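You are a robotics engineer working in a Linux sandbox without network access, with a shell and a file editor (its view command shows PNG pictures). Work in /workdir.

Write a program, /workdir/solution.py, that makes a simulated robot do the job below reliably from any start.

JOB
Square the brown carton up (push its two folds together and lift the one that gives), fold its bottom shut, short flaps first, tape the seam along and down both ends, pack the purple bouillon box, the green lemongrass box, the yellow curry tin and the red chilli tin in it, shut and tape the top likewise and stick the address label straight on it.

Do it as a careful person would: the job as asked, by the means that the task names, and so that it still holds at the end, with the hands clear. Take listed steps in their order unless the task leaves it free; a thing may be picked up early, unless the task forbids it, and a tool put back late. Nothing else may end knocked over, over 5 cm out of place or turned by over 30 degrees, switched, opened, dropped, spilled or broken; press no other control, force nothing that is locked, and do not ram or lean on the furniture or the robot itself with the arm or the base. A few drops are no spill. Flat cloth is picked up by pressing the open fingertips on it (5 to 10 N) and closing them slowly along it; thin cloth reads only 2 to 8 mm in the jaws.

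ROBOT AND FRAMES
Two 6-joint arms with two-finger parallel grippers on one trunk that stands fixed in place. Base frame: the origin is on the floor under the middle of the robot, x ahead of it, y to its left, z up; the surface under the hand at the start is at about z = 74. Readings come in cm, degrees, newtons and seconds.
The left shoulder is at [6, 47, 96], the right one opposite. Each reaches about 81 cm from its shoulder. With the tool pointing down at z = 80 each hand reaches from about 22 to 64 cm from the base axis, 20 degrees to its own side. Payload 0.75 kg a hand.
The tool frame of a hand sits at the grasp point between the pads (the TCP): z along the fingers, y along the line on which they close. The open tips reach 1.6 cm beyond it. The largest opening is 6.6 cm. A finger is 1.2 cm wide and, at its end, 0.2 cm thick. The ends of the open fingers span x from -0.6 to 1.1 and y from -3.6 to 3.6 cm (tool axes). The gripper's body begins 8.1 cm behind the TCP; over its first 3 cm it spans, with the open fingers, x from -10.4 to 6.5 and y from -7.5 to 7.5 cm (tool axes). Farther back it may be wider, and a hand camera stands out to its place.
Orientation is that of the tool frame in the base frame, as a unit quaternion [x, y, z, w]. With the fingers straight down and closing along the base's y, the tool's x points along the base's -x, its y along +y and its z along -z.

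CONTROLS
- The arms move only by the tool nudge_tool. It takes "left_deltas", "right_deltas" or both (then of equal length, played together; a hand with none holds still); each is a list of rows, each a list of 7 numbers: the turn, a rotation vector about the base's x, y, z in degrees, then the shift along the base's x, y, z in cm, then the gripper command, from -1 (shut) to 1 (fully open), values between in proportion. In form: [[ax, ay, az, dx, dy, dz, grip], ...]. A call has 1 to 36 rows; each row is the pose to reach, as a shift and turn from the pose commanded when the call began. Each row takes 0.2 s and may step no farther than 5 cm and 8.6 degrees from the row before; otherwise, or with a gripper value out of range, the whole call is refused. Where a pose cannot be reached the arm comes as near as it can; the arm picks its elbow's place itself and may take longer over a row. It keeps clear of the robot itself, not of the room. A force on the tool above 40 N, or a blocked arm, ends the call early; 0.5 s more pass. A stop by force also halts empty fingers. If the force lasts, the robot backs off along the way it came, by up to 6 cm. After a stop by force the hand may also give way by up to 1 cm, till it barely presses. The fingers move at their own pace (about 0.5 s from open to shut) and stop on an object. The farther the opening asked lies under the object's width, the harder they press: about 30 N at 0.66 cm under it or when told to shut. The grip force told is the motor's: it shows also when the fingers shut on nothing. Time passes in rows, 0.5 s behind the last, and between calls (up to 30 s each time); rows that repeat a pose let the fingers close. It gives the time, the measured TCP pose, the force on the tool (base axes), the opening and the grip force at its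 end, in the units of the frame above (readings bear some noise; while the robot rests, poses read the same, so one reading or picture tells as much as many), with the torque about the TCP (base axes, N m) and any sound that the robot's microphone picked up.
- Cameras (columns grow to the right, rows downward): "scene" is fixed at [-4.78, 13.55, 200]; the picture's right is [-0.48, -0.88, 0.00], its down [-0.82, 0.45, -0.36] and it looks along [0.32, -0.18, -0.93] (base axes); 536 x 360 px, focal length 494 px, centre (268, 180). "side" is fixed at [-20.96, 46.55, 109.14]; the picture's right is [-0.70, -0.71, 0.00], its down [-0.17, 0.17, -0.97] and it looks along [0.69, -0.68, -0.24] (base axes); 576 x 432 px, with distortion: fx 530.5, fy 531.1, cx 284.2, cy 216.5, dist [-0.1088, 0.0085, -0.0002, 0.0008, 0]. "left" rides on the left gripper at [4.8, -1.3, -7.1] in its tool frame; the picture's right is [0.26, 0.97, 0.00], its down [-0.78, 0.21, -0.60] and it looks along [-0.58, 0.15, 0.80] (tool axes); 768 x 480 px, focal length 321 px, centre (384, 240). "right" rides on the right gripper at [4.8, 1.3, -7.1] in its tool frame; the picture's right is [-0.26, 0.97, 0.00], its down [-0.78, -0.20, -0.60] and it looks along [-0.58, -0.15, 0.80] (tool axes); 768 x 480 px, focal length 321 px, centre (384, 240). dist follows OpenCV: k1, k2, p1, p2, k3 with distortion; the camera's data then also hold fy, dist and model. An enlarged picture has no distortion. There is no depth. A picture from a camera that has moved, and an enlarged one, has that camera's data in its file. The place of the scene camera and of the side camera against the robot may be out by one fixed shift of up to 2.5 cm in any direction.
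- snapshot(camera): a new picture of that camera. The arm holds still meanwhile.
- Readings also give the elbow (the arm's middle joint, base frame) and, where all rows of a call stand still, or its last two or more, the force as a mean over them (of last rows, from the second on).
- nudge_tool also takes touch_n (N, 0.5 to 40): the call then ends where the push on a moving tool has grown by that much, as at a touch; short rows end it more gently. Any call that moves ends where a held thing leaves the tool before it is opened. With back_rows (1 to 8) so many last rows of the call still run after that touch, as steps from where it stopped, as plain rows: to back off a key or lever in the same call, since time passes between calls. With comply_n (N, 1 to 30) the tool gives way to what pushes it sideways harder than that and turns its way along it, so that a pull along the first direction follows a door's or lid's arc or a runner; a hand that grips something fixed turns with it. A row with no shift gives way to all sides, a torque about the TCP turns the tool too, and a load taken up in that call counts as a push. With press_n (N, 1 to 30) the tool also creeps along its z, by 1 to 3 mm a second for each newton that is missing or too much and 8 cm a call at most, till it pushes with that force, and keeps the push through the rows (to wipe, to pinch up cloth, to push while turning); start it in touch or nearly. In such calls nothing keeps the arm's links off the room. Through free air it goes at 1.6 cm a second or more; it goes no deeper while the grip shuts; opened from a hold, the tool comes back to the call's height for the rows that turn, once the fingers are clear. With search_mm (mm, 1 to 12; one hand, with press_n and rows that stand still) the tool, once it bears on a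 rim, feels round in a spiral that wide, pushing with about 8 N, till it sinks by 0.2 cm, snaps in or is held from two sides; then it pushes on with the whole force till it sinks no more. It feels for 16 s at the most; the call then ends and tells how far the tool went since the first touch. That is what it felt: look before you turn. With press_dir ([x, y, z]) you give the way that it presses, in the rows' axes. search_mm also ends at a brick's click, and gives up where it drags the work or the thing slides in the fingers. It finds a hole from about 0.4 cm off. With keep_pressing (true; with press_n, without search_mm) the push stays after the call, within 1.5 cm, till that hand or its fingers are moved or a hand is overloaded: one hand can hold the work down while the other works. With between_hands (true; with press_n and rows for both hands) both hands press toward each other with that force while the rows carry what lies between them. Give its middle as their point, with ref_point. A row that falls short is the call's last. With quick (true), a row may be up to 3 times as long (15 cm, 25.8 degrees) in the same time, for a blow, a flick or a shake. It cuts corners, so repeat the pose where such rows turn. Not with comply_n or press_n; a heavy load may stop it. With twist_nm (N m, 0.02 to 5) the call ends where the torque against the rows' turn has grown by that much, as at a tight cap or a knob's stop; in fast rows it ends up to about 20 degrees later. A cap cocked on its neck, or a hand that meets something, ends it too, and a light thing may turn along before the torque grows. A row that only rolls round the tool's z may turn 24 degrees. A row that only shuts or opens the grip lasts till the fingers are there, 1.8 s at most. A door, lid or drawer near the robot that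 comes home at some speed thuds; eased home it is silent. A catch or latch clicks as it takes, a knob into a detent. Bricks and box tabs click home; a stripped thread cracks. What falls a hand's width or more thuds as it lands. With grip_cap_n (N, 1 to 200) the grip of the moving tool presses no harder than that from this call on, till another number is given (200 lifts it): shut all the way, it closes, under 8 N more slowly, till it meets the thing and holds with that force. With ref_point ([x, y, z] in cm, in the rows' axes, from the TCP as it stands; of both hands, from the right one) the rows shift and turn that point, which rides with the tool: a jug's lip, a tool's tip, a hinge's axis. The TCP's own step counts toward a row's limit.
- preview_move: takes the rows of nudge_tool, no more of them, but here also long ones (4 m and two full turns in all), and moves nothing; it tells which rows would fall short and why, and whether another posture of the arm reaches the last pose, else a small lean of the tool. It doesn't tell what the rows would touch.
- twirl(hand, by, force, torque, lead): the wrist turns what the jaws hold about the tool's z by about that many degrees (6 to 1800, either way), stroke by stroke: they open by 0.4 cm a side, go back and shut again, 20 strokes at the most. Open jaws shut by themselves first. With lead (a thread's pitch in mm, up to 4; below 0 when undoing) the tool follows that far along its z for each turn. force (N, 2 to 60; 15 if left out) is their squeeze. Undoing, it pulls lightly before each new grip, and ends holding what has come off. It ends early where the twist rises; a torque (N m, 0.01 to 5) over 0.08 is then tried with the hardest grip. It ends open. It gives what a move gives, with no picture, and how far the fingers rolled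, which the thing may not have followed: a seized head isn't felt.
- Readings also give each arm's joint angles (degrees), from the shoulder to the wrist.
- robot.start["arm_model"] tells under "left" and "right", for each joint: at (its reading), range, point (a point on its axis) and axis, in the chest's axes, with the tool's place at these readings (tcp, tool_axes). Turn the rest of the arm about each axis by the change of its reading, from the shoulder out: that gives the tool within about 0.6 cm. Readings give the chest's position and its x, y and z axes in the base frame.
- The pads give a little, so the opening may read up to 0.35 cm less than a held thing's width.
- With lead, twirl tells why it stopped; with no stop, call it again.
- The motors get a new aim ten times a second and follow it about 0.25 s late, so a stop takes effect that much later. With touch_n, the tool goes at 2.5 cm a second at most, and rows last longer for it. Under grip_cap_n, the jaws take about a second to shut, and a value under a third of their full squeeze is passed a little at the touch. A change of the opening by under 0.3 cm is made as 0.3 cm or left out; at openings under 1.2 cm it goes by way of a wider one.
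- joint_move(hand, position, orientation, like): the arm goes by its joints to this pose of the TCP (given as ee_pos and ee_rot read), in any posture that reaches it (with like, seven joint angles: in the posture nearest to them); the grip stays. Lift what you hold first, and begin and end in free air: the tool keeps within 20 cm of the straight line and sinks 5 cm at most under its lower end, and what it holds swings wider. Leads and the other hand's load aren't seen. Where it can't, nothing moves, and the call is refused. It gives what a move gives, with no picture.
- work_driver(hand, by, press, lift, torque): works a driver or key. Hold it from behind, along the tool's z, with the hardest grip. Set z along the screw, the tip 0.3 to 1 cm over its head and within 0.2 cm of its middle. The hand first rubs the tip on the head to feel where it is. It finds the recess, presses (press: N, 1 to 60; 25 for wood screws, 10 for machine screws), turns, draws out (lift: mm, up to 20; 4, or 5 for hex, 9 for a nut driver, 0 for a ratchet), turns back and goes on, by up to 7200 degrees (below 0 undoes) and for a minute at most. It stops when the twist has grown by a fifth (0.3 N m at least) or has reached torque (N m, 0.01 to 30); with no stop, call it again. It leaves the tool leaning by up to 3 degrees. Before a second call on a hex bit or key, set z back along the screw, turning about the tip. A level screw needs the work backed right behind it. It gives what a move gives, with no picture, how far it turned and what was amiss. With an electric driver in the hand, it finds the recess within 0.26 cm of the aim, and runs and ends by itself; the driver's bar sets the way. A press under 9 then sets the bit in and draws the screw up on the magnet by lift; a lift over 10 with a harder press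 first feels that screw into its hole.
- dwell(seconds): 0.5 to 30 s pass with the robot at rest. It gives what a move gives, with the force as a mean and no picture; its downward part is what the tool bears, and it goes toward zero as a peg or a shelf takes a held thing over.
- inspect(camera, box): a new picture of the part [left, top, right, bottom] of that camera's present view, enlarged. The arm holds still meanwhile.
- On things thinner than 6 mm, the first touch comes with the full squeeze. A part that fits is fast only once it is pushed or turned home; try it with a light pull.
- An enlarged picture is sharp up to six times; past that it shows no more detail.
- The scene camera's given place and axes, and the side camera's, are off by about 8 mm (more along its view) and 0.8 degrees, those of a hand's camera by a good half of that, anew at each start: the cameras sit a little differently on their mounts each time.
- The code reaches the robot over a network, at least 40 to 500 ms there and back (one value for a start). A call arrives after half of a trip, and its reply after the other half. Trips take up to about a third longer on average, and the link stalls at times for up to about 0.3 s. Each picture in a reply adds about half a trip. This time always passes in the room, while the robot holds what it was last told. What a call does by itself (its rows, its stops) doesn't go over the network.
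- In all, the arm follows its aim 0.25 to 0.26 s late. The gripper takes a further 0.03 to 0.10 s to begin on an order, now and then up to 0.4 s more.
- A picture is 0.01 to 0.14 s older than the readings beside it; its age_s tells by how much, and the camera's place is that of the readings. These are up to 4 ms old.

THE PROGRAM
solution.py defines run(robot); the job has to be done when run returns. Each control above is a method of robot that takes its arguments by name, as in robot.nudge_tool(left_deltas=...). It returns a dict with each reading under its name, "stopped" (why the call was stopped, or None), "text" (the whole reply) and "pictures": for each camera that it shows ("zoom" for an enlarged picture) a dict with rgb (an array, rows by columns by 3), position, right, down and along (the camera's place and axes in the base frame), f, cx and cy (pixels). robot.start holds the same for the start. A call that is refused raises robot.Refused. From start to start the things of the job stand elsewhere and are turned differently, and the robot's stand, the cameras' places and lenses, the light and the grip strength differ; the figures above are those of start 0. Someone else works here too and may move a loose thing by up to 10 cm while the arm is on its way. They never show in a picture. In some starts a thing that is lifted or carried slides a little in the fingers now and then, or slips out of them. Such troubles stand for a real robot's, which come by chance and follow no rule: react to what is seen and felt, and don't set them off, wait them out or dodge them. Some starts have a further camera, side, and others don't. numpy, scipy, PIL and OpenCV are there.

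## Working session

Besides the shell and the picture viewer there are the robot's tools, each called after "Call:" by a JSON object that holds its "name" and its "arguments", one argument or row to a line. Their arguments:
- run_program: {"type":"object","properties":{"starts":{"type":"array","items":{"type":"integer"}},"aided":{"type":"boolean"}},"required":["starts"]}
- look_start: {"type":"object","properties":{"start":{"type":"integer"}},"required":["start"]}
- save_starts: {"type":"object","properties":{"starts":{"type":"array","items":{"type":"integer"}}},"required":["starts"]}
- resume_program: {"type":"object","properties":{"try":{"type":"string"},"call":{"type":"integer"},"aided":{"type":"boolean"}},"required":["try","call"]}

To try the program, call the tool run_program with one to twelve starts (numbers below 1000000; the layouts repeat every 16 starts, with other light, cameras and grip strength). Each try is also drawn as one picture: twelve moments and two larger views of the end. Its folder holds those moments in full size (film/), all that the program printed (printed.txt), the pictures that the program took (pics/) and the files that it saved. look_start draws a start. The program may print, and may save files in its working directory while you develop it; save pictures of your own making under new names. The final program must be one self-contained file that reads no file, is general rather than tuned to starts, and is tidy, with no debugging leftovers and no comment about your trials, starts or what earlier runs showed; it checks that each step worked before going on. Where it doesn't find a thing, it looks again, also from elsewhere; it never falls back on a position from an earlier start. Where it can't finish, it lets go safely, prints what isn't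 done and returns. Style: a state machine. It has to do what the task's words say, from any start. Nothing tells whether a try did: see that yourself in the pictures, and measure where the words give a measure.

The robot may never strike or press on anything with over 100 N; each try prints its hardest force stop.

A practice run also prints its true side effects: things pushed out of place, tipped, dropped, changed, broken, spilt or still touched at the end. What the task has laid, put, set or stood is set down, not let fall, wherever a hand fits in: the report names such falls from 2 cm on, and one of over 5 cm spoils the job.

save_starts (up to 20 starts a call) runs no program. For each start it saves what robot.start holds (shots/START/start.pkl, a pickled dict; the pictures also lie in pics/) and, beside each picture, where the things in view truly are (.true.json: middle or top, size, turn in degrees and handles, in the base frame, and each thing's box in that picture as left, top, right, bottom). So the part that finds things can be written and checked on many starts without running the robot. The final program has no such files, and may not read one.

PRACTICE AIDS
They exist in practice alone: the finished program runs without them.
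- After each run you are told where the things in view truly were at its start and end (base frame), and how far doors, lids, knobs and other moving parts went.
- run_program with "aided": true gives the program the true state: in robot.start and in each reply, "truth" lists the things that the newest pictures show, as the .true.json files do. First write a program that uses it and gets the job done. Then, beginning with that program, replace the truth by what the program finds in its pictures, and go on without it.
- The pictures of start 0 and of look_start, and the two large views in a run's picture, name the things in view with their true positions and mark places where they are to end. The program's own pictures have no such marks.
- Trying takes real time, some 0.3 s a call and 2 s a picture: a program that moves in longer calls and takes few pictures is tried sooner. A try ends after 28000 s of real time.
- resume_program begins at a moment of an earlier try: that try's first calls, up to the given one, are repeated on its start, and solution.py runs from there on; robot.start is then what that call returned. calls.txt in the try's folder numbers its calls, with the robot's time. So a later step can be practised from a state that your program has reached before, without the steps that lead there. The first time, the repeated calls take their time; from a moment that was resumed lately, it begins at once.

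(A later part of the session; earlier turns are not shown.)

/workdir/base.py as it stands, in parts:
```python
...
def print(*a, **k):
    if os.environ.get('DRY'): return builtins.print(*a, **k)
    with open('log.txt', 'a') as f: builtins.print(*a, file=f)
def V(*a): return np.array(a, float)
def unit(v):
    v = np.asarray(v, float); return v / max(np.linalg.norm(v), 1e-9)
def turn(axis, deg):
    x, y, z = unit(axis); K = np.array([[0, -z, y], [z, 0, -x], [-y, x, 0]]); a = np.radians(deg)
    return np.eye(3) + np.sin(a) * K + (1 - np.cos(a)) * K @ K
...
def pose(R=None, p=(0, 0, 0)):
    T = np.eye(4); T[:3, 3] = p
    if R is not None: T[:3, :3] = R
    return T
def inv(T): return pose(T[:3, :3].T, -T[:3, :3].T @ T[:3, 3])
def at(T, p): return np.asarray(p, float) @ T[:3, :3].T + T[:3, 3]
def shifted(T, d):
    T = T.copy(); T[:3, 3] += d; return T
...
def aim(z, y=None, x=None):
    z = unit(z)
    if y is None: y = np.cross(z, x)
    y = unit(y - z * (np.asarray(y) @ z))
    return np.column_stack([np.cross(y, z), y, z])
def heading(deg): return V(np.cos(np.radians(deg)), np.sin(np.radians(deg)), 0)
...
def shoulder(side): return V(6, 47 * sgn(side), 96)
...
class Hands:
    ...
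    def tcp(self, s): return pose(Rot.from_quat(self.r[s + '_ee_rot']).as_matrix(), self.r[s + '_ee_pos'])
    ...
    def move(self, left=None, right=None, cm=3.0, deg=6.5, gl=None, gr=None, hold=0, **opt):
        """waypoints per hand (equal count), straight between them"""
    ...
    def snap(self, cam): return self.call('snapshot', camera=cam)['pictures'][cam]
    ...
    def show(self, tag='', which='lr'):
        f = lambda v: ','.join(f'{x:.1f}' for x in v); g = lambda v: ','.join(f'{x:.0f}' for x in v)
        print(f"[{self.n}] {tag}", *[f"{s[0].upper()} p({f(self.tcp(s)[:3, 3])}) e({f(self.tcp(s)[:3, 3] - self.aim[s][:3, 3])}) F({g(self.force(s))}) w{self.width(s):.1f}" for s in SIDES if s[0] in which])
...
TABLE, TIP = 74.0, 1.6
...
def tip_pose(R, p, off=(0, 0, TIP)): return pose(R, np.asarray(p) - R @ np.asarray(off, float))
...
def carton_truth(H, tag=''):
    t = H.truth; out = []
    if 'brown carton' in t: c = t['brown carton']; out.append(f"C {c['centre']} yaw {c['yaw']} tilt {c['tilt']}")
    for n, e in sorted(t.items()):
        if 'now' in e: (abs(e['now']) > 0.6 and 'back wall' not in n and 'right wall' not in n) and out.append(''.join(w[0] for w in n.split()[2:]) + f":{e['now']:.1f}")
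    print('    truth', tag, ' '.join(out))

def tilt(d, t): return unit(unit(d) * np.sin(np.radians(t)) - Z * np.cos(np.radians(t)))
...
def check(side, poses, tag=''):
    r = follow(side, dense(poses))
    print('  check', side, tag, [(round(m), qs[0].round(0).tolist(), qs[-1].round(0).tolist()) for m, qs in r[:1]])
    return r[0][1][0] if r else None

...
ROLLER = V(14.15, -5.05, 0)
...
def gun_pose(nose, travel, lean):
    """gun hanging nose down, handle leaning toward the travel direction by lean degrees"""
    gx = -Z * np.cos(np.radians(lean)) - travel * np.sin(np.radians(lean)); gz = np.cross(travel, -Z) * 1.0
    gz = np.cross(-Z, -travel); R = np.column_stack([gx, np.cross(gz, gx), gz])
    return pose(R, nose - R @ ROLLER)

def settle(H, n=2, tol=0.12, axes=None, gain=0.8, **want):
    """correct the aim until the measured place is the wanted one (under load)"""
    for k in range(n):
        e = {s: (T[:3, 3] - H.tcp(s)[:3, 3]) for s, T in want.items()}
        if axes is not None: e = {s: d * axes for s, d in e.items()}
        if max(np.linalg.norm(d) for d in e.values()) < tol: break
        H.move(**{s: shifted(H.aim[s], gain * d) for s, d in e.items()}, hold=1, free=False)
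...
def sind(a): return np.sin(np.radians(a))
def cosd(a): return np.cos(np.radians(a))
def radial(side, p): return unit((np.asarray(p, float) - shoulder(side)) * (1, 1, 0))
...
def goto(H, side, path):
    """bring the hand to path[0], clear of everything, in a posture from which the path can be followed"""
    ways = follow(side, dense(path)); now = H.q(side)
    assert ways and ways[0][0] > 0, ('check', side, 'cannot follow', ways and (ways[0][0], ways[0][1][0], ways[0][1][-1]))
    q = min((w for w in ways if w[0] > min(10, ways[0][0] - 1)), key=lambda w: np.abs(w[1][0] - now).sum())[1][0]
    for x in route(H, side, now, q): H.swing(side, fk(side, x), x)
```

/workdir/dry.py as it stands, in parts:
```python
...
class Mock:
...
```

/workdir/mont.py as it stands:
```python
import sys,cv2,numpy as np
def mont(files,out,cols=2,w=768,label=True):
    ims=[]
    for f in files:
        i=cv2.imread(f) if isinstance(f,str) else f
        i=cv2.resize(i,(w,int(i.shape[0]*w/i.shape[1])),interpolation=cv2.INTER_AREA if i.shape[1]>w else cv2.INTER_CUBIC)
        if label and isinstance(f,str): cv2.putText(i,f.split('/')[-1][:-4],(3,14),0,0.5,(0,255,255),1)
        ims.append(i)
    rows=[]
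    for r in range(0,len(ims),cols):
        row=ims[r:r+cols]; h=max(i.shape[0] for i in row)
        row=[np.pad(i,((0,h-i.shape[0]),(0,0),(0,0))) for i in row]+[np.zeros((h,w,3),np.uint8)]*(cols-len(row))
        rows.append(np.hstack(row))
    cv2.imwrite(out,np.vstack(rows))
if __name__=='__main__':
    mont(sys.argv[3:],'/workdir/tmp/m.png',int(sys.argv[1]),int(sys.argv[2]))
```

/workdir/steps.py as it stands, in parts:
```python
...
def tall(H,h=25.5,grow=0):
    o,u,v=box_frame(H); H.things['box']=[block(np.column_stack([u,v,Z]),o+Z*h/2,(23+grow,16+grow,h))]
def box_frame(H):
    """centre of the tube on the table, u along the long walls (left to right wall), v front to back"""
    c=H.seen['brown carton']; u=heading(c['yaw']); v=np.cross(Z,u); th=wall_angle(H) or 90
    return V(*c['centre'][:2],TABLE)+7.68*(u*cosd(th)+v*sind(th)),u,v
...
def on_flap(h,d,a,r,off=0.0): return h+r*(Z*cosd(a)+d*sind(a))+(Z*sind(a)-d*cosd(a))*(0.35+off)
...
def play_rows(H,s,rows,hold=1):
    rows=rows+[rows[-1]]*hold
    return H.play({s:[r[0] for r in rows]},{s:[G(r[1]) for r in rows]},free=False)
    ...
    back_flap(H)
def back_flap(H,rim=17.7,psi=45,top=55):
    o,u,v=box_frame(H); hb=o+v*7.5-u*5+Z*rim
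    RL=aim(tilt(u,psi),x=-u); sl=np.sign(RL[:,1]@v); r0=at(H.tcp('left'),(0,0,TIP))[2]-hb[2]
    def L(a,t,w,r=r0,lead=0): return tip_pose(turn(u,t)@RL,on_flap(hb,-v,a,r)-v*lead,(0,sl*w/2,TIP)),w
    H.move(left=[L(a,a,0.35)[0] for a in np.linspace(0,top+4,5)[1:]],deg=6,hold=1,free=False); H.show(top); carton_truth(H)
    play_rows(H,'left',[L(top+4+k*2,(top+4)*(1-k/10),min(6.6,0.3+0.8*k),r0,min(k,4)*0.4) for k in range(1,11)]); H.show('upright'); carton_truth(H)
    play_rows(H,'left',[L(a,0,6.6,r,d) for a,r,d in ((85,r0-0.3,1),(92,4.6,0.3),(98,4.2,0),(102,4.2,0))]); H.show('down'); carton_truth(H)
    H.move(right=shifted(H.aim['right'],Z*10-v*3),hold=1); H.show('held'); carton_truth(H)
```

```bash
cd /workdir; grep -h "gun" runs/027_start2/printed.txt | cut -c1-200; grep -rh "gun" runs/0[23]*/printed.txt | grep handles | head -2 | cut -c1-250; ls runs/027_start2/pics runs/029_start2/pics; python3 mont.py 2 640 runs/029_start2/pics/*left.png
```

```text
   gun 20 {'centre': [46.2, -48.3, 81.4], 'yaw': -3.0, 'tilt': 19, 'foot_top_z': [73.7, 89.1], 'handles': [[37.3, -49.5, 84.5]]}
   gun 40 {'centre': [46.7, -48.4, 85.2], 'yaw': -3.0, 'tilt': 38, 'foot_top_z': [73.5, 96.9], 'handles': [[39.3, -49.7, 90.9]]}
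   gun 60 {'centre': [47.3, -48.6, 87.7], 'yaw': -4.0, 'tilt': 55, 'foot_top_z': [73.4, 102.0], 'handles': [[41.9, -50.0, 95.4]]}
   gun 75 {'centre': [48.0, -48.7, 88.8], 'yaw': -4.0, 'tilt': 68, 'foot_top_z': [73.5, 104.1], 'handles': [[44.3, -50.2, 97.4]]}
   gun  {'centre': [45.8, -48.6, 96.9], 'yaw': -4.0, 'tilt': 75, 'foot_top_z': [81.3, 112.5], 'handles': [[43.3, -50.2, 106.0]]}
   gun  {'centre': [46.2, -48.7, 76.9], 'size': [30.7, 12.5, 5.8], 'yaw': -6.0, 'tilt': 0, 'foot_top_z': [74.0, 79.8], 'handles': [[36.7, -49.5, 76.9]]}
   gun  {'centre': [46.0, -48.4, 79.5], 'size': [30.7, 12.5, 5.8], 'yaw': -3.0, 'tilt': 10, 'foot_top_z': [73.8, 85.2], 'handles': [[36.7, -49.6, 81.2]]}
runs/027_start2/pics:
000_left.json
000_left.png
000_right.json
000_right.png
000_scene.json
000_scene.png
000_side.json
000_side.png
002_right.json
002_right.png
010_right.json
010_right.png
012_right.json
012_right.png
015_right.json
015_right.png
017_right.json
017_right.png
019_right.json
019_right.png
020_scene.json
020_scene.png

runs/029_start2/pics:
023_right.json
023_right.png
030_left.json
030_left.png
039_left.json
039_left.png
045_left.json
045_left.png
048_left.json
048_left.png
050_left.json
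050_left.png
```

View /workdir/tmp/m.png

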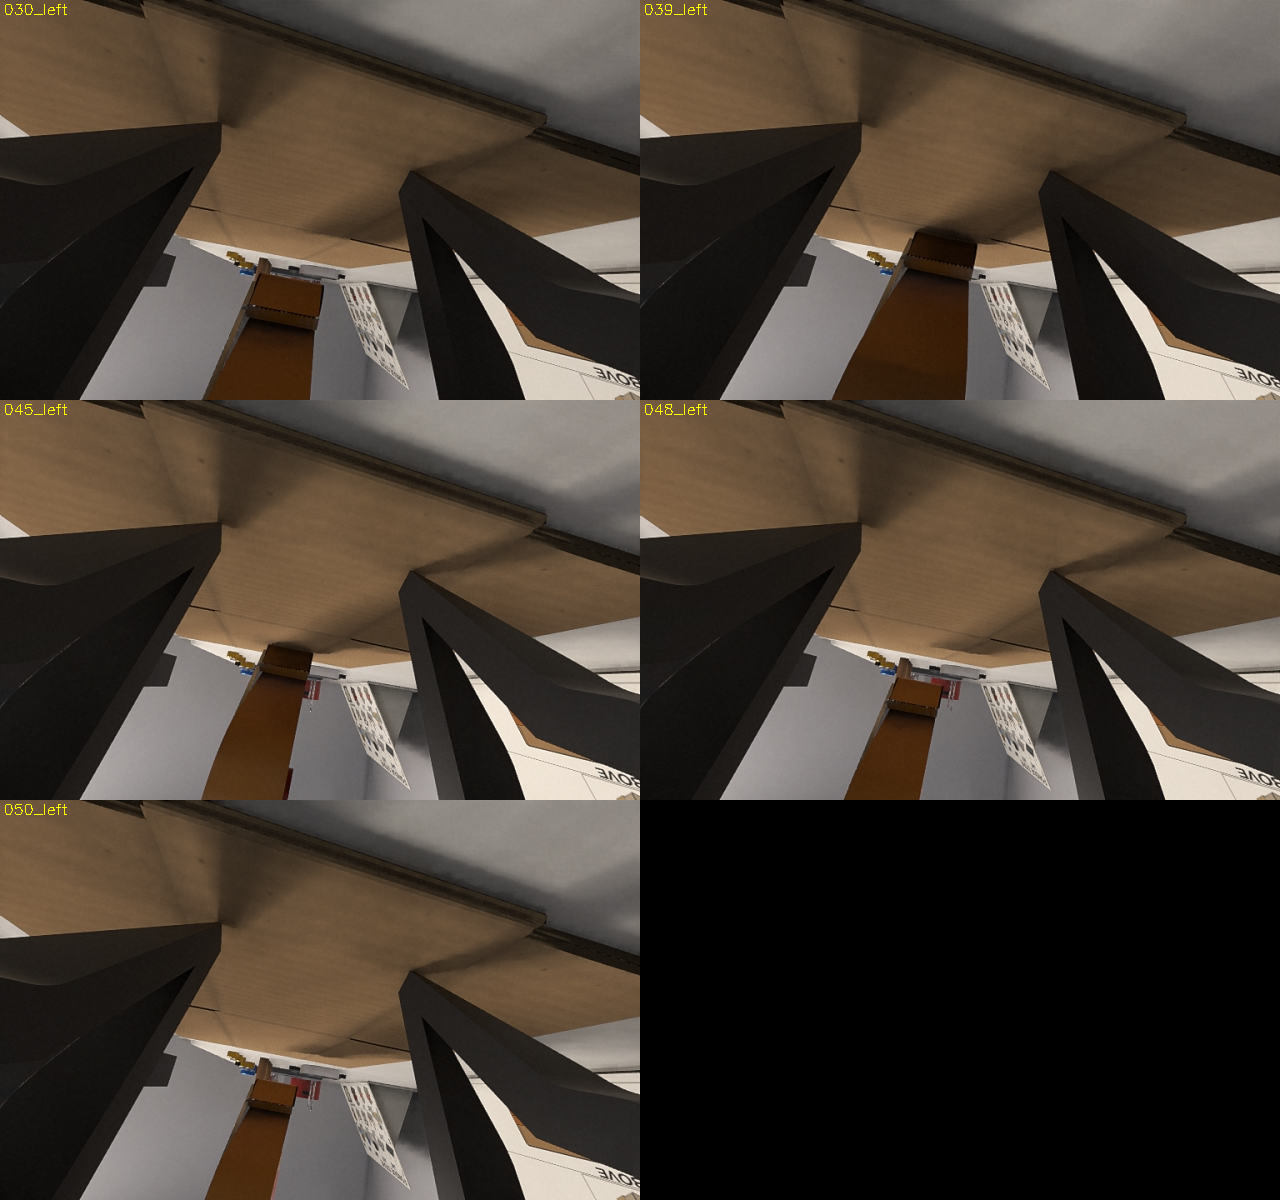

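```bash
cd /workdir; python3 - <<'E'
s=open('steps.py').read()
a=s.index("def back_flap")
s=s[:a]+'''def back_flap(H,rim=17.7,psi=45,top=66):
    o,u,v=box_frame(H); hb=o+v*7.5-u*5+Z*rim
    RL=aim(tilt(u,psi),x=-u); sl=np.sign(RL[:,1]@v); r0=at(H.tcp('left'),(0,0,TIP))[2]-hb[2]
    def L(a,t,w,r=r0,lead=0): return tip_pose(turn(u,t)@RL,on_flap(hb,-v,a,r)-v*lead,(0,sl*w/2,TIP)),w
    H.move(left=[L(a,a,0.35,lead=a/top)[0] for a in np.linspace(0,top+4,5)[1:]],deg=6,hold=1,free=False); H.show(top); carton_truth(H)
    play_rows(H,'left',[L(top+4+k*3,(top+4)*(1-k/10),min(4.5,0.3+0.6*k),r0,1+min(k,3)*0.6) for k in range(1,11)]); H.show('upright'); carton_truth(H)
    play_rows(H,'left',[L(a,0,4.5,r,d) for a,r,d in ((108,r0,2),(115,5.8,1.3),(120,6.0,1.0))]); H.show('down'); carton_truth(H)
    H.move(right=shifted(H.aim['right'],Z*10-v*3),hold=1); H.show('held'); carton_truth(H)
def gun_K(H):
    H.snap('scene'); g=H.truth['red tape gun']; print('   gun',{k:v for k,v in g.items() if k not in('name','box','size')})
def fetch_gun(H):
    tall(H,19); H.snap('scene'); g=H.seen['red tape gun']; gx=heading(g['yaw']); P=V(*g['handles'][0])-gx*1.2; P[2]=77.0
    H.memo['gun']=(P,gx); R=aim(-Z,x=-gx)
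    goto(H,'right',[pose(R,P+Z*9),pose(R,P)]); H.move(right=pose(R,P),cm=1.5,hold=1); H.move(gr=-1,hold=1,free=False); H.show('shut','r')
    nose=P+gx*26
    arc=lambda a,t: pose(aim(tilt(gx,t),x=-gx),nose+(Z*sind(a)-gx*cosd(a))*26-Z*3*sind(a))
    H.move(right=[arc(a,t) for a,t in ((10,0),(25,10),(45,25),(65,45))]+[shifted(arc(68,62),Z*6)],cm=2.5,hold=1,free=False); gun_K(H)
    H.snap('right'); H.show('hang')
'''
open('steps.py','w').write(s)
E
cat > solution.py <<'E'
import sys; sys.path.insert(0,'/workdir')
from steps import *
def run(robot):
    H=Hands(robot)
    back_flap(H); H.snap('left'); fetch_gun(H); carton_truth(H)
E
cat > tmp/t.py <<'E'
import sys; sys.path.insert(0,'/workdir')
from steps import *
def run(robot):
    H=Hands(robot); H.seen['red tape gun']=dict(yaw=7,handles=[[40,-36,76.9]]); robot.r['truth'].append(dict(H.seen['red tape gun'],name='red tape gun'))
    back_flap(H); H.snap('left'); fetch_gun(H); carton_truth(H)
E
python3 dry.py 8@132.5 tmp/t.py 2>&1 | tail
```

```text
dry ok
```

Call:
{"name": "resume_program", "arguments": {
  "try": "056_start24",
  "call": 60,
  "aided": true
}}

```text
start 24: the program ran to its end; ended at 155 s after 13 calls; force stops 0; side effects: kit carton back bottom is still touched; kit carton front bottom is still touched; kit gun is still touched; picture: runs/059_start24/film.png
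truly, at the start (base frame, cm): brown carton middle [43.1, -2.4, 74.2], turned -76.0 degrees; purple bouillon box middle [36.5, 14.4, 75.6], turned 177.0 degrees; brown carton inside top [38.8, -3.4, 81.8], turned -76.0 degrees; green lemongrass box middle [39.8, 23.9, 75.7], turned 159.0 degrees; yellow curry tin middle [52.4, 16.5, 75.9], turned -108.0 degrees; red chilli tin middle [52.5, 27.1, 75.8], turned 156.0 degrees; address label middle [62.8, 21.5, 81.5], turned -105.0 degrees; brown carton left bottom flap middle [34.1, -1.0, 74.8], turned to 0.0 degrees (shut 90.0, open 0.0); brown carton front bottom flap middle [34.5, -4.5, 74.2], turned to 0.0 degrees (shut 90.0, open 0.0); brown carton back bottom flap middle [38.0, -19.0, 75.1], turned to 0.0 degrees (shut 90.0, open 0.0); brown carton left wall middle [42.3, 1.0, 74.8], turned to 2.0 degrees (shut 90.0, open 0.0); brown carton back wall middle [46.6, -17.0, 75.1], turned to 178.0 degrees (shut 90.0, open 0.0); brown carton right bottom flap middle [39.2, -22.4, 74.4], turned to -0.0 degrees (shut 90.0, open 0.0); brown carton right wall middle [47.5, -20.4, 74.4], turned to 2.0 degrees (shut 90.0, open 0.0); brown carton left top flap middle [50.6, 3.0, 74.8], turned to 0.0 degrees (shut 90.0, open 0.0); brown carton front top flap middle [51.8, -0.3, 74.2], turned to 0.0 degrees (shut 90.0, open 0.0)
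truly, at the end (base frame, cm): brown carton middle [34.8, -21.2, 86.4], turned -37.0 degrees; purple bouillon box middle [36.5, 14.4, 75.6], turned 177.0 degrees; brown carton inside top [39.3, -15.0, 91.0], turned -37.0 degrees; green lemongrass box middle [39.8, 23.9, 75.7], turned 159.0 degrees; yellow curry tin middle [52.4, 16.5, 75.9], turned -108.0 degrees; red chilli tin middle [52.5, 27.1, 75.8], turned 156.0 degrees; address label middle [62.8, 21.5, 81.5], turned -105.0 degrees; brown carton left bottom flap middle [33.6, -11.0, 91.2], turned to 90.1 degrees (shut 90.0, open 0.0); brown carton front bottom flap middle [37.0, -18.1, 91.6], turned to 89.2 degrees (shut 90.0, open 0.0); brown carton back bottom flap middle [42.2, -12.3, 91.6], turned to 90.3 degrees (shut 90.0, open 0.0); brown carton left wall middle [30.7, -8.5, 86.5], turned to 87.4 degrees (shut 90.0, open 0.0); brown carton back wall middle [44.5, -9.2, 86.6], turned to 92.6 degrees (shut 90.0, open 0.0); brown carton right bottom flap middle [45.6, -19.5, 91.2], turned to 91.0 degrees (shut 90.0, open 0.0); red tape gun middle [68.4, -33.5, 92.8], turned 8.0 degrees; brown carton left top flap middle [30.7, -8.4, 78.0], turned to -0.1 degrees (shut 90.0, open 0.0); brown carton front top flap middle [35.4, -20.3, 77.7], turned to 13.9 degrees (shut 90.0, open 0.0)
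truly, parts that move: brown carton left bottom flap turns from 90 (shut) to 0 (open) degrees: 0 at the start, 0 to 90.1 on the way, 90.1 at the end; brown carton front bottom flap turns from 90 (shut) to 0 (open) degrees: 0 at the start, 0 to 90.3 on the way, 89.2 at the end; brown carton back bottom flap turns from 90 (shut) to 0 (open) degrees: 0 at the start, -0.1 to 90.3 on the way, 90.3 at the end; brown carton left wall turns from 90 (shut) to 0 (open) degrees: 2 at the start, 2 to 90.1 on the way, 87.4 at the end; brown carton back wall turns from 90 (shut) to 0 (open) degrees: 178 at the start, 89.9 to 178 on the way, 92.6 at the end; brown carton right bottom flap turns from 90 (shut) to 0 (open) degrees: -0 at the start, -0 to 91.1 on the way, 91 at the end; brown carton right wall turns from 90 (shut) to 0 (open) degrees: 2 at the start, 2 to 90.1 on the way, 87.4 at the end; brown carton left top flap turns from 90 (shut) to 0 (open) degrees: 0 at the start, -0.1 to 0 on the way, -0.1 at the end
```

```bash
cd /workdir; cat runs/059_start24/log.txt | cut -c1-170; tail -14 runs/059_start24/calls.txt | tr '\n' ';'; python3 mont.py 2 640 runs/059_start24/pics/*.png
```

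```text
[61] 66 L p(35.6,-9.9,96.7) e(0.2,0.1,2.7) F(-4,17,17) w0.3 R p(36.2,-20.4,92.0) e(0.6,-0.1,0.6) F(-4,-6,11) w6.6
    truth  C [35.2, -20.3, 86.6] yaw -37.0 tilt 82 bbf:54.9 fbf:90.3 ftf:-3.0 lbf:90.0 lw:87.8 rbf:91.1
[62] upright L p(33.6,-12.6,93.6) e(0.2,0.0,1.3) F(2,-11,5) w4.5 R p(36.0,-20.4,91.4) e(0.3,-0.1,0.0) F(1,-2,4) w6.6
    truth  C [34.6, -21.4, 86.4] yaw -37.0 tilt 89 bbf:90.0 fbf:88.6 ftf:16.1 lbf:89.7 lw:87.4 rbf:91.0
[63] down L p(34.7,-12.1,93.6) e(0.3,-0.7,3.5) F(2,-8,20) w4.5 R p(35.9,-20.3,91.5) e(0.2,0.0,0.1) F(0,-1,2) w6.6
    truth  C [34.7, -21.3, 86.4] yaw -37.0 tilt 89 bbf:90.3 fbf:89.0 ftf:14.8 lbf:90.0 lw:87.4 rbf:91.0
[64] held L p(34.7,-12.0,93.6) e(0.3,-0.7,3.5) F(1,-7,20) w4.5 R p(33.8,-22.4,101.5) e(0.0,0.2,0.1) F(0,0,-4) w6.6
    truth  C [34.8, -21.2, 86.4] yaw -37.0 tilt 89 bbf:90.3 fbf:89.1 ftf:14.0 lbf:90.1 lw:87.4 rbf:91.0
[70] shut R p(46.9,-39.3,76.7) e(-0.1,0.0,-0.3) F(3,2,2) w2.2
   gun {'centre': [68.4, -33.5, 92.8], 'yaw': 8.0, 'tilt': 66, 'foot_top_z': [77.4, 108.2], 'handles': [[65.0, -35.7, 101.4]]}
[73] hang L p(34.7,-12.0,93.6) e(0.3,-0.6,3.5) F(-0,-2,21) w4.5 R p(62.7,-36.4,102.8) e(-0.2,-0.4,-1.5) F(11,0,-5) w2.2
    truth  C [34.8, -21.2, 86.4] yaw -37.0 tilt 89 bbf:90.3 fbf:89.2 ftf:13.9 lbf:90.1 lw:87.4 rbf:91.0
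60 132.5 s nudge_tool;61 135.8 s nudge_tool;62 138.9 s nudge_tool;63 140.5 s nudge_tool;64 142.3 s nudge_tool;65 142.6 s snapshot;66 143.0 s snapshot;67 144.7 s joint_move;68 146.2 s joint_move;69 148.4 s nudge_tool;70 150.1 s nudge_tool;71 154.3 s nudge_tool;72 154.6 s snapshot;73 155.1 s snapshot;
```

View /workdir/tmp/m.png

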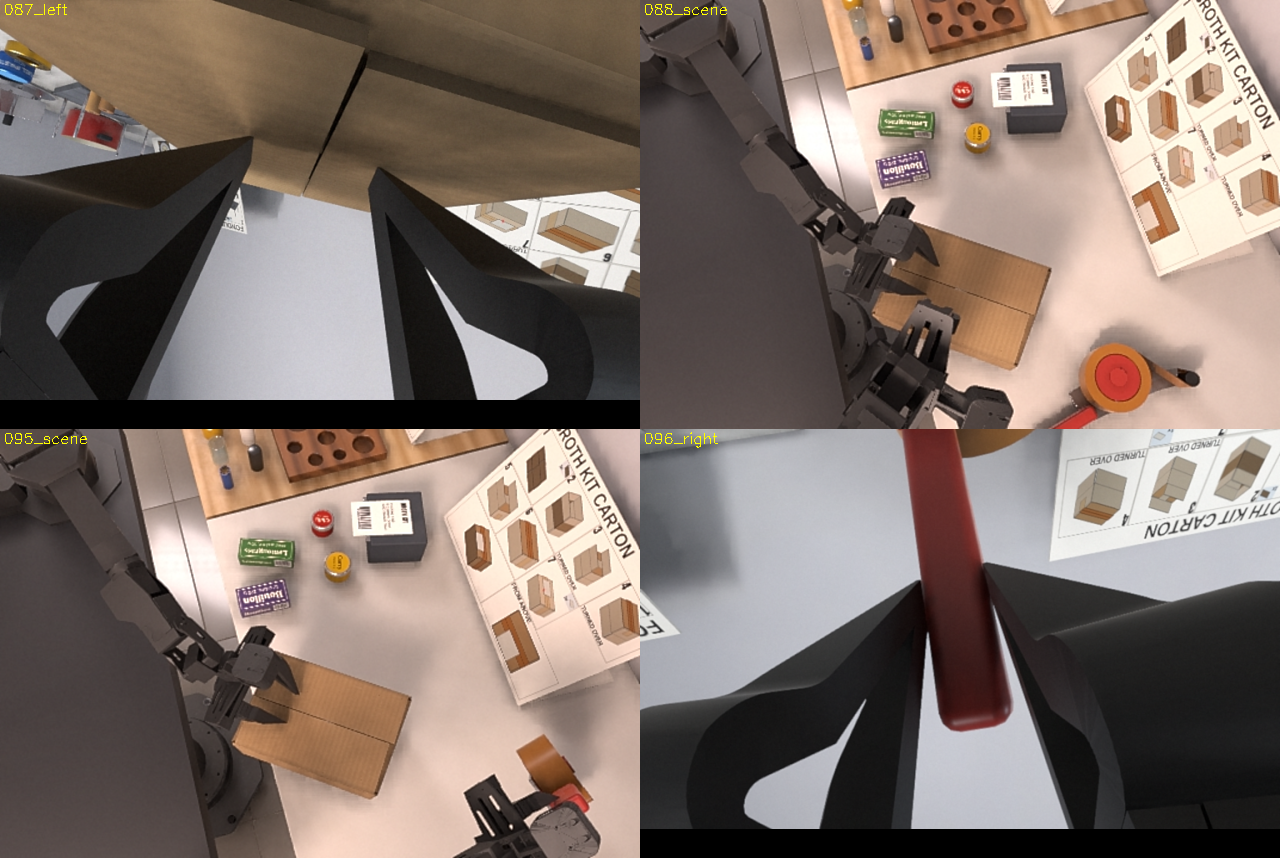

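```bash
cd /workdir
cat >> steps.py <<'E'
def gun_now(H):
    H.snap('scene'); g=H.truth['red tape gun']; T=H.tcp('right'); c=V(*g['centre']); d=c-V(*g['handles'][0])
    gy=T[:3,1]*np.sign(T[:3,1]@heading(g['yaw']+90)) if 'gs' not in H.memo else T[:3,1]*H.memo['gs']; H.memo['gs']=np.sign(gy@T[:3,1])
    gx=unit(d-gy*1.8); gx=unit(d-unit(gy-gx*(gy@gx))*1.8); gy=unit(gy-gx*(gy@gx))
    Gp=pose(np.column_stack([gx,gy,np.cross(gx,gy)]),c); H.memo['K']=inv(Gp)@T
    return Gp
def nose(H,tag):
    Gp=gun_now(H); o,u,v=box_frame(H); p=at(Gp,ROLLER)-o; B=np.array([u,v,Z])
    print(f'   nose {tag} uvz',B@p,'gx',B@Gp[:3,0],'K',H.memo['K'][:3,3],H.memo['K'][:3,2], [n for n in H.truth if 'tape' in n and 'gun' not in n]); H.show(tag); carton_truth(H)
E
cat > solution.py <<'E'
import sys; sys.path.insert(0,'/workdir')
from steps import *
def run(robot):
    H=Hands(robot); nose(H,'hang'); o,u,v=box_frame(H); top=18.05
    N=lambda s,z,lean=0: gun_pose(o+u*s+Z*(top+z),-u,lean)@H.memo['K']
    check('right',[H.tcp('right'),N(20,-3,-20),N(10,-4,-20),N(11,1,0),N(-13,1,0),N(-14,-4,0)])
    H.move(right=[shifted(H.aim['right'],Z*8-X*4),N(19,-3,-15)],cm=2.5,deg=4,hold=2,free=False); nose(H,'near')
    settle(H,right=N(16,-4.5,-15),n=2); nose(H,'ready'); off=H.aim['right'][:3,3]-H.tcp('right')[:3,3]
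    for s in (12.3,10.3):
        H.move(right=shifted(N(s,-4.5,-15),off),cm=1,hold=2,free=False); H.show(s); print(H.r['text'][-200:])
    nose(H,'pressed')
    H.move(right=[shifted(N(10.3,-2,-15),off),shifted(N(10.3,0.3,-10),off)],cm=0.6,hold=1,free=False); nose(H,'corner')
    H.move(right=[shifted(N(8,0.5,0),off),shifted(N(4,0.5,0),off)],cm=0.6,hold=1,free=False); nose(H,'top'); H.snap('left')
    H.move(right=shifted(N(3,4,0),off),cm=0.6,hold=1,free=False); nose(H,'lift'); H.snap('left'); print(H.r['text'])
E
cat > tmp/t.py <<'E'
exec(open('/workdir/solution.py').read())
E
python3 dry.py 8@154.3 tmp/t.py 2>&1 | tail
```

```text
  DRY call 5 right margin -999 [ 28.  36.  33. -45.  93.  70.] [ 61.87 -25.06 120.63]
  DRY call 6 right margin -999 [ 28.  36.  33. -45.  93.  70.] [ 62.74 -23.54 119.14]
  DRY call 8 right margin -999 [ 28.  36.  33. -45.  93.  70.] [ 59.35 -12.6  124.03]
  DRY call 9 right margin -999 [ 28.  36.  33. -45.  93.  70.] [ 57.21 -11.8  125.48]
  DRY call 11 right margin -999 [ 28.  36.  33. -45.  93.  70.] [ 47.27   1.9  135.16]
  DRY call 13 right margin -999 [ 28.  36.  33. -45.  93.  70.] [ 32.88  17.45 135.8 ]
  DRY call 14 right margin -999 [ 28.  36.  33. -45.  93.  70.] [ 24.72  24.8  136.57]
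  DRY call 17 right margin -999 [ 28.  36.  33. -45.  93.  70.] [  7.9   37.45 137.78]
  DRY call 18 right margin -999 [ 28.  36.  33. -45.  93.  70.] [ -0.98  44.14 138.46]
dry ok
```

```bash
cd /workdir; python3 - <<'E'
s=open('steps.py').read()
s=s.replace("    H.snap('scene'); g=H.truth['red tape gun']; T=H.tcp('right')","    if H.dry and 'K' in H.memo: return H.tcp('right')@inv(H.memo['K'])\n    H.snap('scene'); g=H.truth['red tape gun']; T=H.tcp('right')")
open('steps.py','w').write(s)
s=open('solution.py').read()
s=s.replace("N(19,-3,-15)","N(17,-2,-5)").replace("N(16,-4.5,-15)","N(15.5,-4.5,-10)").replace(",-15)",",-10)").replace("N(20,-3,-20),N(10,-4,-20)","N(17,-2,-5),N(10,-4,-10)")
open('solution.py','w').write(s)
E
python3 dry.py 8@154.3 tmp/t.py 2>&1 | head
```

```text
  check right  []
  DRY call 2 right margin -999 [ 32.  38.  29. -49. 100.  79.] [ 58.37 -28.5  115.82]
  DRY call 3 right margin -999 [ 32.  38.  29. -49. 100.  79.] [ 58.31 -27.55 116.18]
  DRY call 4 right margin -999 [ 32.  38.  29. -49. 100.  79.] [ 58.88 -27.73 113.15]
  DRY call 5 right margin -999 [ 32.  38.  29. -49. 100.  79.] [ 58.96 -27.78 112.54]
  DRY call 6 right margin -999 [ 32.  38.  29. -49. 100.  79.] [ 56.19 -25.74 112.92]
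  DRY call 7 right margin -999 [ 32.  38.  29. -49. 100.  79.] [ 54.39 -24.65 113.59]
  DRY call 8 right margin -999 [ 32.  38.  29. -49. 100.  79.] [ 54.23 -24.74 118.4 ]
  DRY call 9 right margin -999 [ 32.  38.  29. -49. 100.  79.] [ 45.7  -18.43 119.34]
  DRY call 11 right margin -999 [ 32.  38.  29. -49. 100.  79.] [ 44.81 -17.93 122.83]
```

```bash
cd /workdir; DRY=1 python3 - <<'E'
import sys; sys.path.insert(0,'.')
from steps import *
import dry
m=dry.Mock(8,'154.3'); H=Hands(m); print(H.truth['red tape gun']); G=gun_now(H); print(G,H.memo['K'],H.tcp('right'),sep='\n')
o,u,v=box_frame(H); print(o,u); print(gun_pose(o+Z*18,-u,0)@H.memo['K'])
E
```

```text
{'name': 'red tape gun', 'centre': [68.4, -33.5, 92.8], 'size': [30.7, 12.5, 5.8], 'yaw': 8.0, 'tilt': 66, 'foot_top_z': [77.4, 108.2], 'handles': [[65.0, -35.7, 101.4]]}
[[  0.4   -0.2    0.89  68.4 ]
 [  0.05   0.98   0.19 -33.5 ]
 [ -0.91  -0.04   0.4   92.8 ]
 [  0.     0.     0.     1.  ]]
[[  0.59  -0.03   0.81 -11.61]
 [  0.02   1.     0.02  -2.05]
 [ -0.81   0.     0.59  -1.6 ]
 [  0.     0.     0.     1.  ]]
[[ -0.49  -0.21   0.85  62.7 ]
 [ -0.11   0.98   0.18 -36.36]
 [ -0.87  -0.01  -0.5  102.84]
 [  0.     0.     0.     1.  ]]
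[ 39.7  -15.28  74.  ] [ 0.8 -0.6  0. ]
[[  0.5    0.8   -0.34  43.06]
 [  0.63  -0.6   -0.49 -15.81]
 [ -0.59   0.03  -0.81 117.76]
 [  0.     0.     0.     1.  ]]
```

```bash
cd /workdir
python3 - <<'E'
s=open('steps.py').read()
a=s.index("def fetch_gun"); b=s.index("def gun_now")
s=s[:a]+'''def fetch_gun(H):
    tall(H,19); H.snap('scene'); g=H.seen['red tape gun']; P=V(*g['handles'][0])-heading(g['yaw'])*1.2; P[2]=77.0; o,u,v=box_frame(H)
    r=radial('right',P); arm=np.degrees(np.arctan2(r[1],r[0])); off=g['yaw']-arm; way=1 if off>0 else -1; yaw=arm+way*max(abs(off),9); gx=heading(yaw)
    H.memo['gun']=(P,yaw); R=aim(-Z,x=gx); print('gun',P,g['yaw'],yaw)
    goto(H,'right',[pose(R,P+Z*9),pose(R,P)]); H.move(right=pose(R,P),cm=1.5,hold=1); H.move(gr=-1,hold=1,free=False); H.show('shut','r')
    S=V(*(shoulder('right')+r*44)[:2],109); hd=np.degrees(np.arctan2(v[1],v[0])); total=(hd+180-yaw)%360-(0 if way>0 else 360)
    path=[pose(R,P+(S-P)*(1-cosd(a),1-cosd(a),sind(a))) for a in (20,40,60,90)]
    E=o+u*19+Z*40
    path+=[pose(turn(Z,total*k/3)@R,S+(E-S)*k/8) for k in (1,2,3)]
    path+=[pose(aim(tilt(v,65),x=-v),E)]
    check('right',[H.aim['right']]+path)
    H.move(right=path,cm=3,deg=8,hold=1,free=False); H.show('hang')
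'''+s[b:]
s=s.replace("gy=T[:3,1]*np.sign(T[:3,1]@heading(g['yaw']+90)) if 'gs' not in H.memo else T[:3,1]*H.memo['gs']; H.memo['gs']=np.sign(gy@T[:3,1])","gy=-T[:3,1]")
s=s.replace("    if H.dry and 'K' in H.memo: return","    if H.dry: H.memo.setdefault('K',pose(aim(V(.73,0,-.68),y=-Y),(-11.6,-1.8,1.2)))\n    if H.dry: return")
open('steps.py','w').write(s)
s=open('solution.py').read()
s=s.replace("H=Hands(robot); nose","H=Hands(robot); fetch_gun(H); nose").replace("[shifted(H.aim['right'],Z*8-X*4),N(17,-2,-5)]","N(17,-2,-5)")
open('solution.py','w').write(s)
E
cat > tmp/t.py <<'E'
exec(open('/workdir/solution.py').read())
_run=run
def run(robot):
    g=dict(yaw=8,handles=[[48,-39,76.9]],name='red tape gun',centre=[57,-37,77]); robot.r['truth']=robot.start['truth']=robot.r['truth']+[g]; _run(robot)
E
python3 dry.py 8@142.3 tmp/t.py 2>&1 | head
```

```text
  check right  [(4, [11.0, 31.0, 105.0, 0.0, 44.0, -171.0], [9.0, 5.0, 91.0, 61.0, 47.0, -73.0])]
  check right  [(50, [9.0, 4.0, 91.0, 61.0, 47.0, -73.0], [58.0, -9.0, 96.0, -5.0, 51.0, 7.0])]
dry ok
```

Call:
{"name": "resume_program", "arguments": {
  "try": "059_start24",
  "call": 64,
  "aided": true
}}

```text
start 24: the program ran to its end; ended at 184 s after 24 calls; force stops 0; side effects: kit carton back bottom is still touched; kit carton front bottom is still touched; kit gun is still touched; picture: runs/060_start24/film.png
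truly, at the start (base frame, cm): brown carton middle [43.1, -2.4, 74.2], turned -76.0 degrees; purple bouillon box middle [36.5, 14.4, 75.6], turned 177.0 degrees; brown carton inside top [38.8, -3.4, 81.8], turned -76.0 degrees; green lemongrass box middle [39.8, 23.9, 75.7], turned 159.0 degrees; yellow curry tin middle [52.4, 16.5, 75.9], turned -108.0 degrees; red chilli tin middle [52.5, 27.1, 75.8], turned 156.0 degrees; address label middle [62.8, 21.5, 81.5], turned -105.0 degrees; brown carton left bottom flap middle [34.1, -1.0, 74.8], turned to 0.0 degrees (shut 90.0, open 0.0); brown carton front bottom flap middle [34.5, -4.5, 74.2], turned to 0.0 degrees (shut 90.0, open 0.0); brown carton back bottom flap middle [38.0, -19.0, 75.1], turned to 0.0 degrees (shut 90.0, open 0.0); brown carton left wall middle [42.3, 1.0, 74.8], turned to 2.0 degrees (shut 90.0, open 0.0); brown carton back wall middle [46.6, -17.0, 75.1], turned to 178.0 degrees (shut 90.0, open 0.0); brown carton right bottom flap middle [39.2, -22.4, 74.4], turned to -0.0 degrees (shut 90.0, open 0.0); brown carton right wall middle [47.5, -20.4, 74.4], turned to 2.0 degrees (shut 90.0, open 0.0); brown carton left top flap middle [50.6, 3.0, 74.8], turned to 0.0 degrees (shut 90.0, open 0.0); brown carton front top flap middle [51.8, -0.3, 74.2], turned to 0.0 degrees (shut 90.0, open 0.0)
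truly, at the end (base frame, cm): brown carton middle [34.9, -21.1, 86.5], turned -37.0 degrees; purple bouillon box middle [36.5, 14.4, 75.6], turned 177.0 degrees; brown carton inside top [39.4, -14.9, 91.0], turned -37.0 degrees; green lemongrass box middle [39.8, 23.9, 75.7], turned 159.0 degrees; yellow curry tin middle [52.4, 16.5, 75.9], turned -108.0 degrees; red chilli tin middle [52.5, 27.1, 75.8], turned 156.0 degrees; address label middle [62.8, 21.5, 81.5], turned -105.0 degrees; brown carton left bottom flap middle [33.7, -10.9, 91.2], turned to 90.2 degrees (shut 90.0, open 0.0); brown carton front bottom flap middle [37.1, -18.0, 91.6], turned to 89.6 degrees (shut 90.0, open 0.0); brown carton back bottom flap middle [42.2, -12.2, 91.6], turned to 90.3 degrees (shut 90.0, open 0.0); brown carton left wall middle [30.7, -8.4, 86.6], turned to 87.4 degrees (shut 90.0, open 0.0); brown carton back wall middle [44.5, -9.1, 86.6], turned to 92.6 degrees (shut 90.0, open 0.0); brown carton right bottom flap middle [45.7, -19.4, 91.2], turned to 91.0 degrees (shut 90.0, open 0.0); red tape gun middle [45.8, -20.0, 110.7], turned -123.0 degrees; brown carton left top flap middle [30.8, -8.3, 78.1], turned to -0.1 degrees (shut 90.0, open 0.0); brown carton front top flap middle [35.4, -20.3, 77.7], turned to 13.0 degrees (shut 90.0, open 0.0)
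truly, parts that move: brown carton left bottom flap turns from 90 (shut) to 0 (open) degrees: 0 at the start, 0 to 90.2 on the way, 90.2 at the end; brown carton front bottom flap turns from 90 (shut) to 0 (open) degrees: 0 at the start, 0 to 90.3 on the way, 89.6 at the end; brown carton back bottom flap turns from 90 (shut) to 0 (open) degrees: 0 at the start, 0 to 90.4 on the way, 90.3 at the end; brown carton left wall turns from 90 (shut) to 0 (open) degrees: 2 at the start, 2 to 87.8 on the way, 87.4 at the end; brown carton back wall turns from 90 (shut) to 0 (open) degrees: 178 at the start, 92.2 to 178 on the way, 92.6 at the end; brown carton right bottom flap turns from 90 (shut) to 0 (open) degrees: -0 at the start, -0 to 91.1 on the way, 91 at the end; brown carton right wall turns from 90 (shut) to 0 (open) degrees: 2 at the start, 2 to 87.8 on the way, 87.4 at the end; brown carton left top flap turns from 90 (shut) to 0 (open) degrees: 0 at the start, -0.1 to 0 on the way, -0.1 at the end
```

```bash
cd /workdir; grep -v "truth  C" runs/060_start24/log.txt | cut -c1-190 | head -40; ls runs/060_start24/pics/*.png | tr '\n' ' '; python3 mont.py 2 640 runs/060_start24/pics/*left.png
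```

```text
gun [ 47.03 -39.35  77.  ] 12.0 19.56310150609587
[71] shut R p(46.9,-39.5,76.8) e(-0.1,-0.1,-0.2) F(2,0,2) w2.3
  check right  [(4, [11.0, 31.0, 104.0, 0.0, 44.0, 171.0], [9.0, 5.0, 91.0, 61.0, 47.0, -73.0])]
[73] hang L p(34.7,-11.9,93.6) e(0.3,-0.6,3.5) F(1,-2,20) w4.5 R p(55.0,-26.8,112.8) e(0.1,-0.1,-1.2) F(10,1,-2) w2.2
   nose hang uvz [16.22 10.48 15.4 ] gx [ 0.01  0.44 -0.9 ] K [-11.47  -1.91  -0.96] [ 0.8  -0.02 -0.6 ] []
[74] hang L p(34.7,-11.9,93.6) e(0.3,-0.6,3.5) F(1,-2,20) w4.5 R p(55.0,-26.8,112.8) e(0.1,-0.1,-1.2) F(10,1,-2) w2.2
  check right  [(37, [9.0, 6.0, 91.0, 59.0, 47.0, -72.0], [57.0, -2.0, 85.0, -2.0, 60.0, 5.0])]
   nose near uvz [16.64  0.08 15.54] gx [-0.1  -0.01 -0.99] K [-11.38  -1.75  -0.63] [ 0.8  -0.01 -0.6 ] []
[76] near L p(34.7,-11.9,93.6) e(0.4,-0.6,3.5) F(0,-2,20) w4.5 R p(58.3,-27.9,114.6) e(0.2,-0.1,-0.7) F(-13,-3,-12) w2.2
   nose ready uvz [17.36 -0.33 13.24] gx [-0.1  -0.01 -0.99] K [-11.39  -1.78  -0.7 ] [ 0.81 -0.01 -0.59] []
[79] ready L p(34.7,-11.9,93.6) e(0.4,-0.6,3.5) F(-0,-2,19) w4.5 R p(58.6,-28.7,112.3) e(0.3,-0.0,-1.1) F(10,2,-2) w2.2
[80] 12.3 L p(34.7,-11.9,93.6) e(0.4,-0.6,3.5) F(-1,-2,20) w4.5 R p(56.0,-26.9,111.9) e(0.2,-0.3,-1.3) F(16,2,1) w2.2
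bow: [23.09, -43.6, 121.09]
right joints allow a turn about the tool's z of: [210.0, -140.0]
chest position: [-0.01, -0.0, 96.01]
chest axes: [[1.0, 0.0, 0.0001], [0.0, 1.0, 0.0], [-0.0001, 0.0, 1.0]]
[81] 10.3 L p(34.7,-11.9,93.6) e(0.4,-0.6,3.5) F(-0,-2,20) w4.5 R p(54.9,-26.7,112.1) e(0.7,-1.3,-1.1) F(16,-0,0) w2.2
bow: [21.61, -43.6, 122.11]
right joints allow a turn about the tool's z of: [210.0, -140.0]
chest position: [-0.01, -0.0, 96.01]
chest axes: [[1.0, 0.0, 0.0001], [0.0, 1.0, 0.0], [-0.0001, 0.0, 1.0]]
   nose pressed uvz [12.48 -1.48 13.22] gx [-0.13 -0.03 -0.99] K [-11.42  -1.69  -0.62] [ 0.8  -0.04 -0.6 ] []
[82] pressed L p(34.7,-11.9,93.6) e(0.4,-0.6,3.5) F(-0,-2,20) w4.5 R p(54.9,-26.7,112.1) e(0.7,-1.3,-1.1) F(16,-0,0) w2.2
   nose corner uvz [11.78 -0.77 18.54] gx [-0.15 -0.01 -0.99] K [-11.49  -1.63  -0.61] [ 0.81 -0.04 -0.59] []
[84] corner L p(34.7,-11.9,93.6) e(0.4,-0.6,3.5) F(0,-2,20) w4.5 R p(54.8,-26.6,117.4) e(0.5,-1.1,-0.6) F(-10,-4,-10) w2.2
   nose top uvz [ 3.12 -0.47 19.08] gx [-0.03 -0.01 -1.  ] K [-11.41  -1.6   -0.68] [ 0.81 -0.02 -0.58] []
[86] top L p(34.8,-11.9,93.6) e(0.4,-0.5,3.5) F(0,-1,19) w4.5 R p(45.8,-19.2,118.5) e(0.1,-0.1,-0.7) F(10,5,3) w2.2
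   nose lift uvz [ 2.59 -0.47 22.57] gx [-0.   -0.02 -1.  ] K [-11.42  -1.6   -0.64] [ 0.81 -0.03 -0.58] []
[89] lift L p(34.8,-11.9,93.6) e(0.4,-0.5,3.5) F(0,-0,19) w4.5 R p(45.1,-18.4,122.1) e(0.1,0.1,-0.6) F(-6,-4,-11) w2.2
time_s: 183.2
left_ee_pos: [34.76, -11.86, 93.62]
left_ee_rot: [0.317, 0.854, -0.142, 0.386]
left_wrist_force: [0.0, -0.5, 18.7]
left_moment: [0.16, -0.28, 0.0]
left_grip_width: 4.5
left_grip_force: 0.1
left_joint angles: [70.6, 38.9, 0.0, 68.2, -40.4, 35.6, 55.4]
left_elbow: [13.8, 24.88, 115.61]
right_ee_pos: [45.07, -18.39, 122.11]
right_ee_rot: [-0.419, 0.858, 0.148, 0.258]
runs/060_start24/pics/087_scene.png runs/060_start24/pics/095_scene.png runs/060_start24/pics/097_scene.png runs/060_start24/pics/100_scene.png runs/060_start24/pics/103_scene.png runs/060_start24/pics/105_scene.png runs/060_start24/pics/107_scene.png runs/060_start24/pics/108_left.png runs/060_start24/pics/110_scene.png runs/060_start24/pics/111_left.png 
```

View /workdir/tmp/m.png

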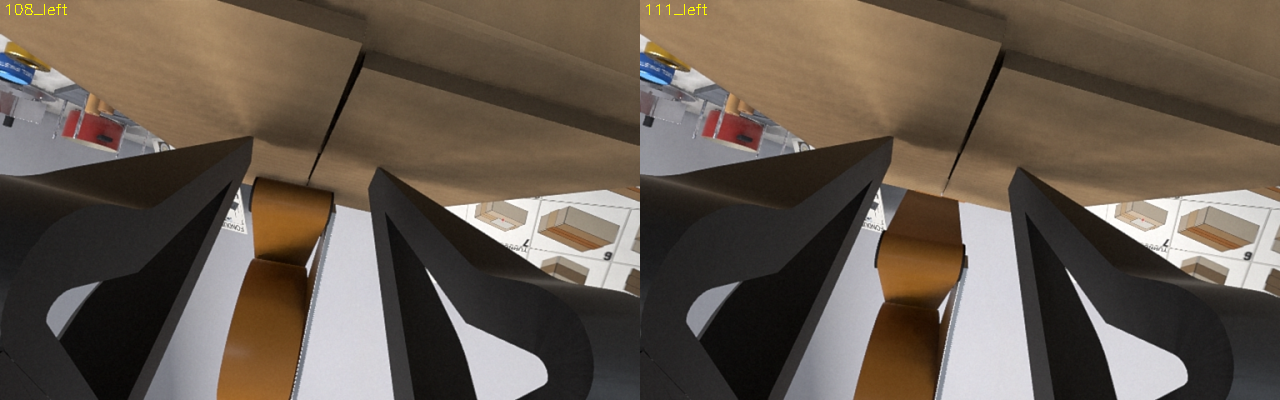

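```bash
cd /workdir; python3 - <<'E'
import cv2
a=[cv2.resize(cv2.imread(f'runs/060_start24/pics/{n}_scene.png')[150:360,160:420],None,fx=2.4,fy=2.4,interpolation=cv2.INTER_CUBIC) for n in ('107','110')]
cv2.imwrite('tmp/m.png',cv2.hconcat(a))
E
tail -12 runs/060_start24/calls.txt | tr '\n' ';'
```

```text
77 167.9 s snapshot;78 170.1 s nudge_tool;79 171.7 s nudge_tool;80 172.0 s snapshot;81 174.9 s nudge_tool;82 175.2 s snapshot;83 180.2 s nudge_tool;84 180.4 s snapshot;85 180.9 s snapshot;86 183.2 s nudge_tool;87 183.5 s snapshot;88 183.8 s snapshot;
```

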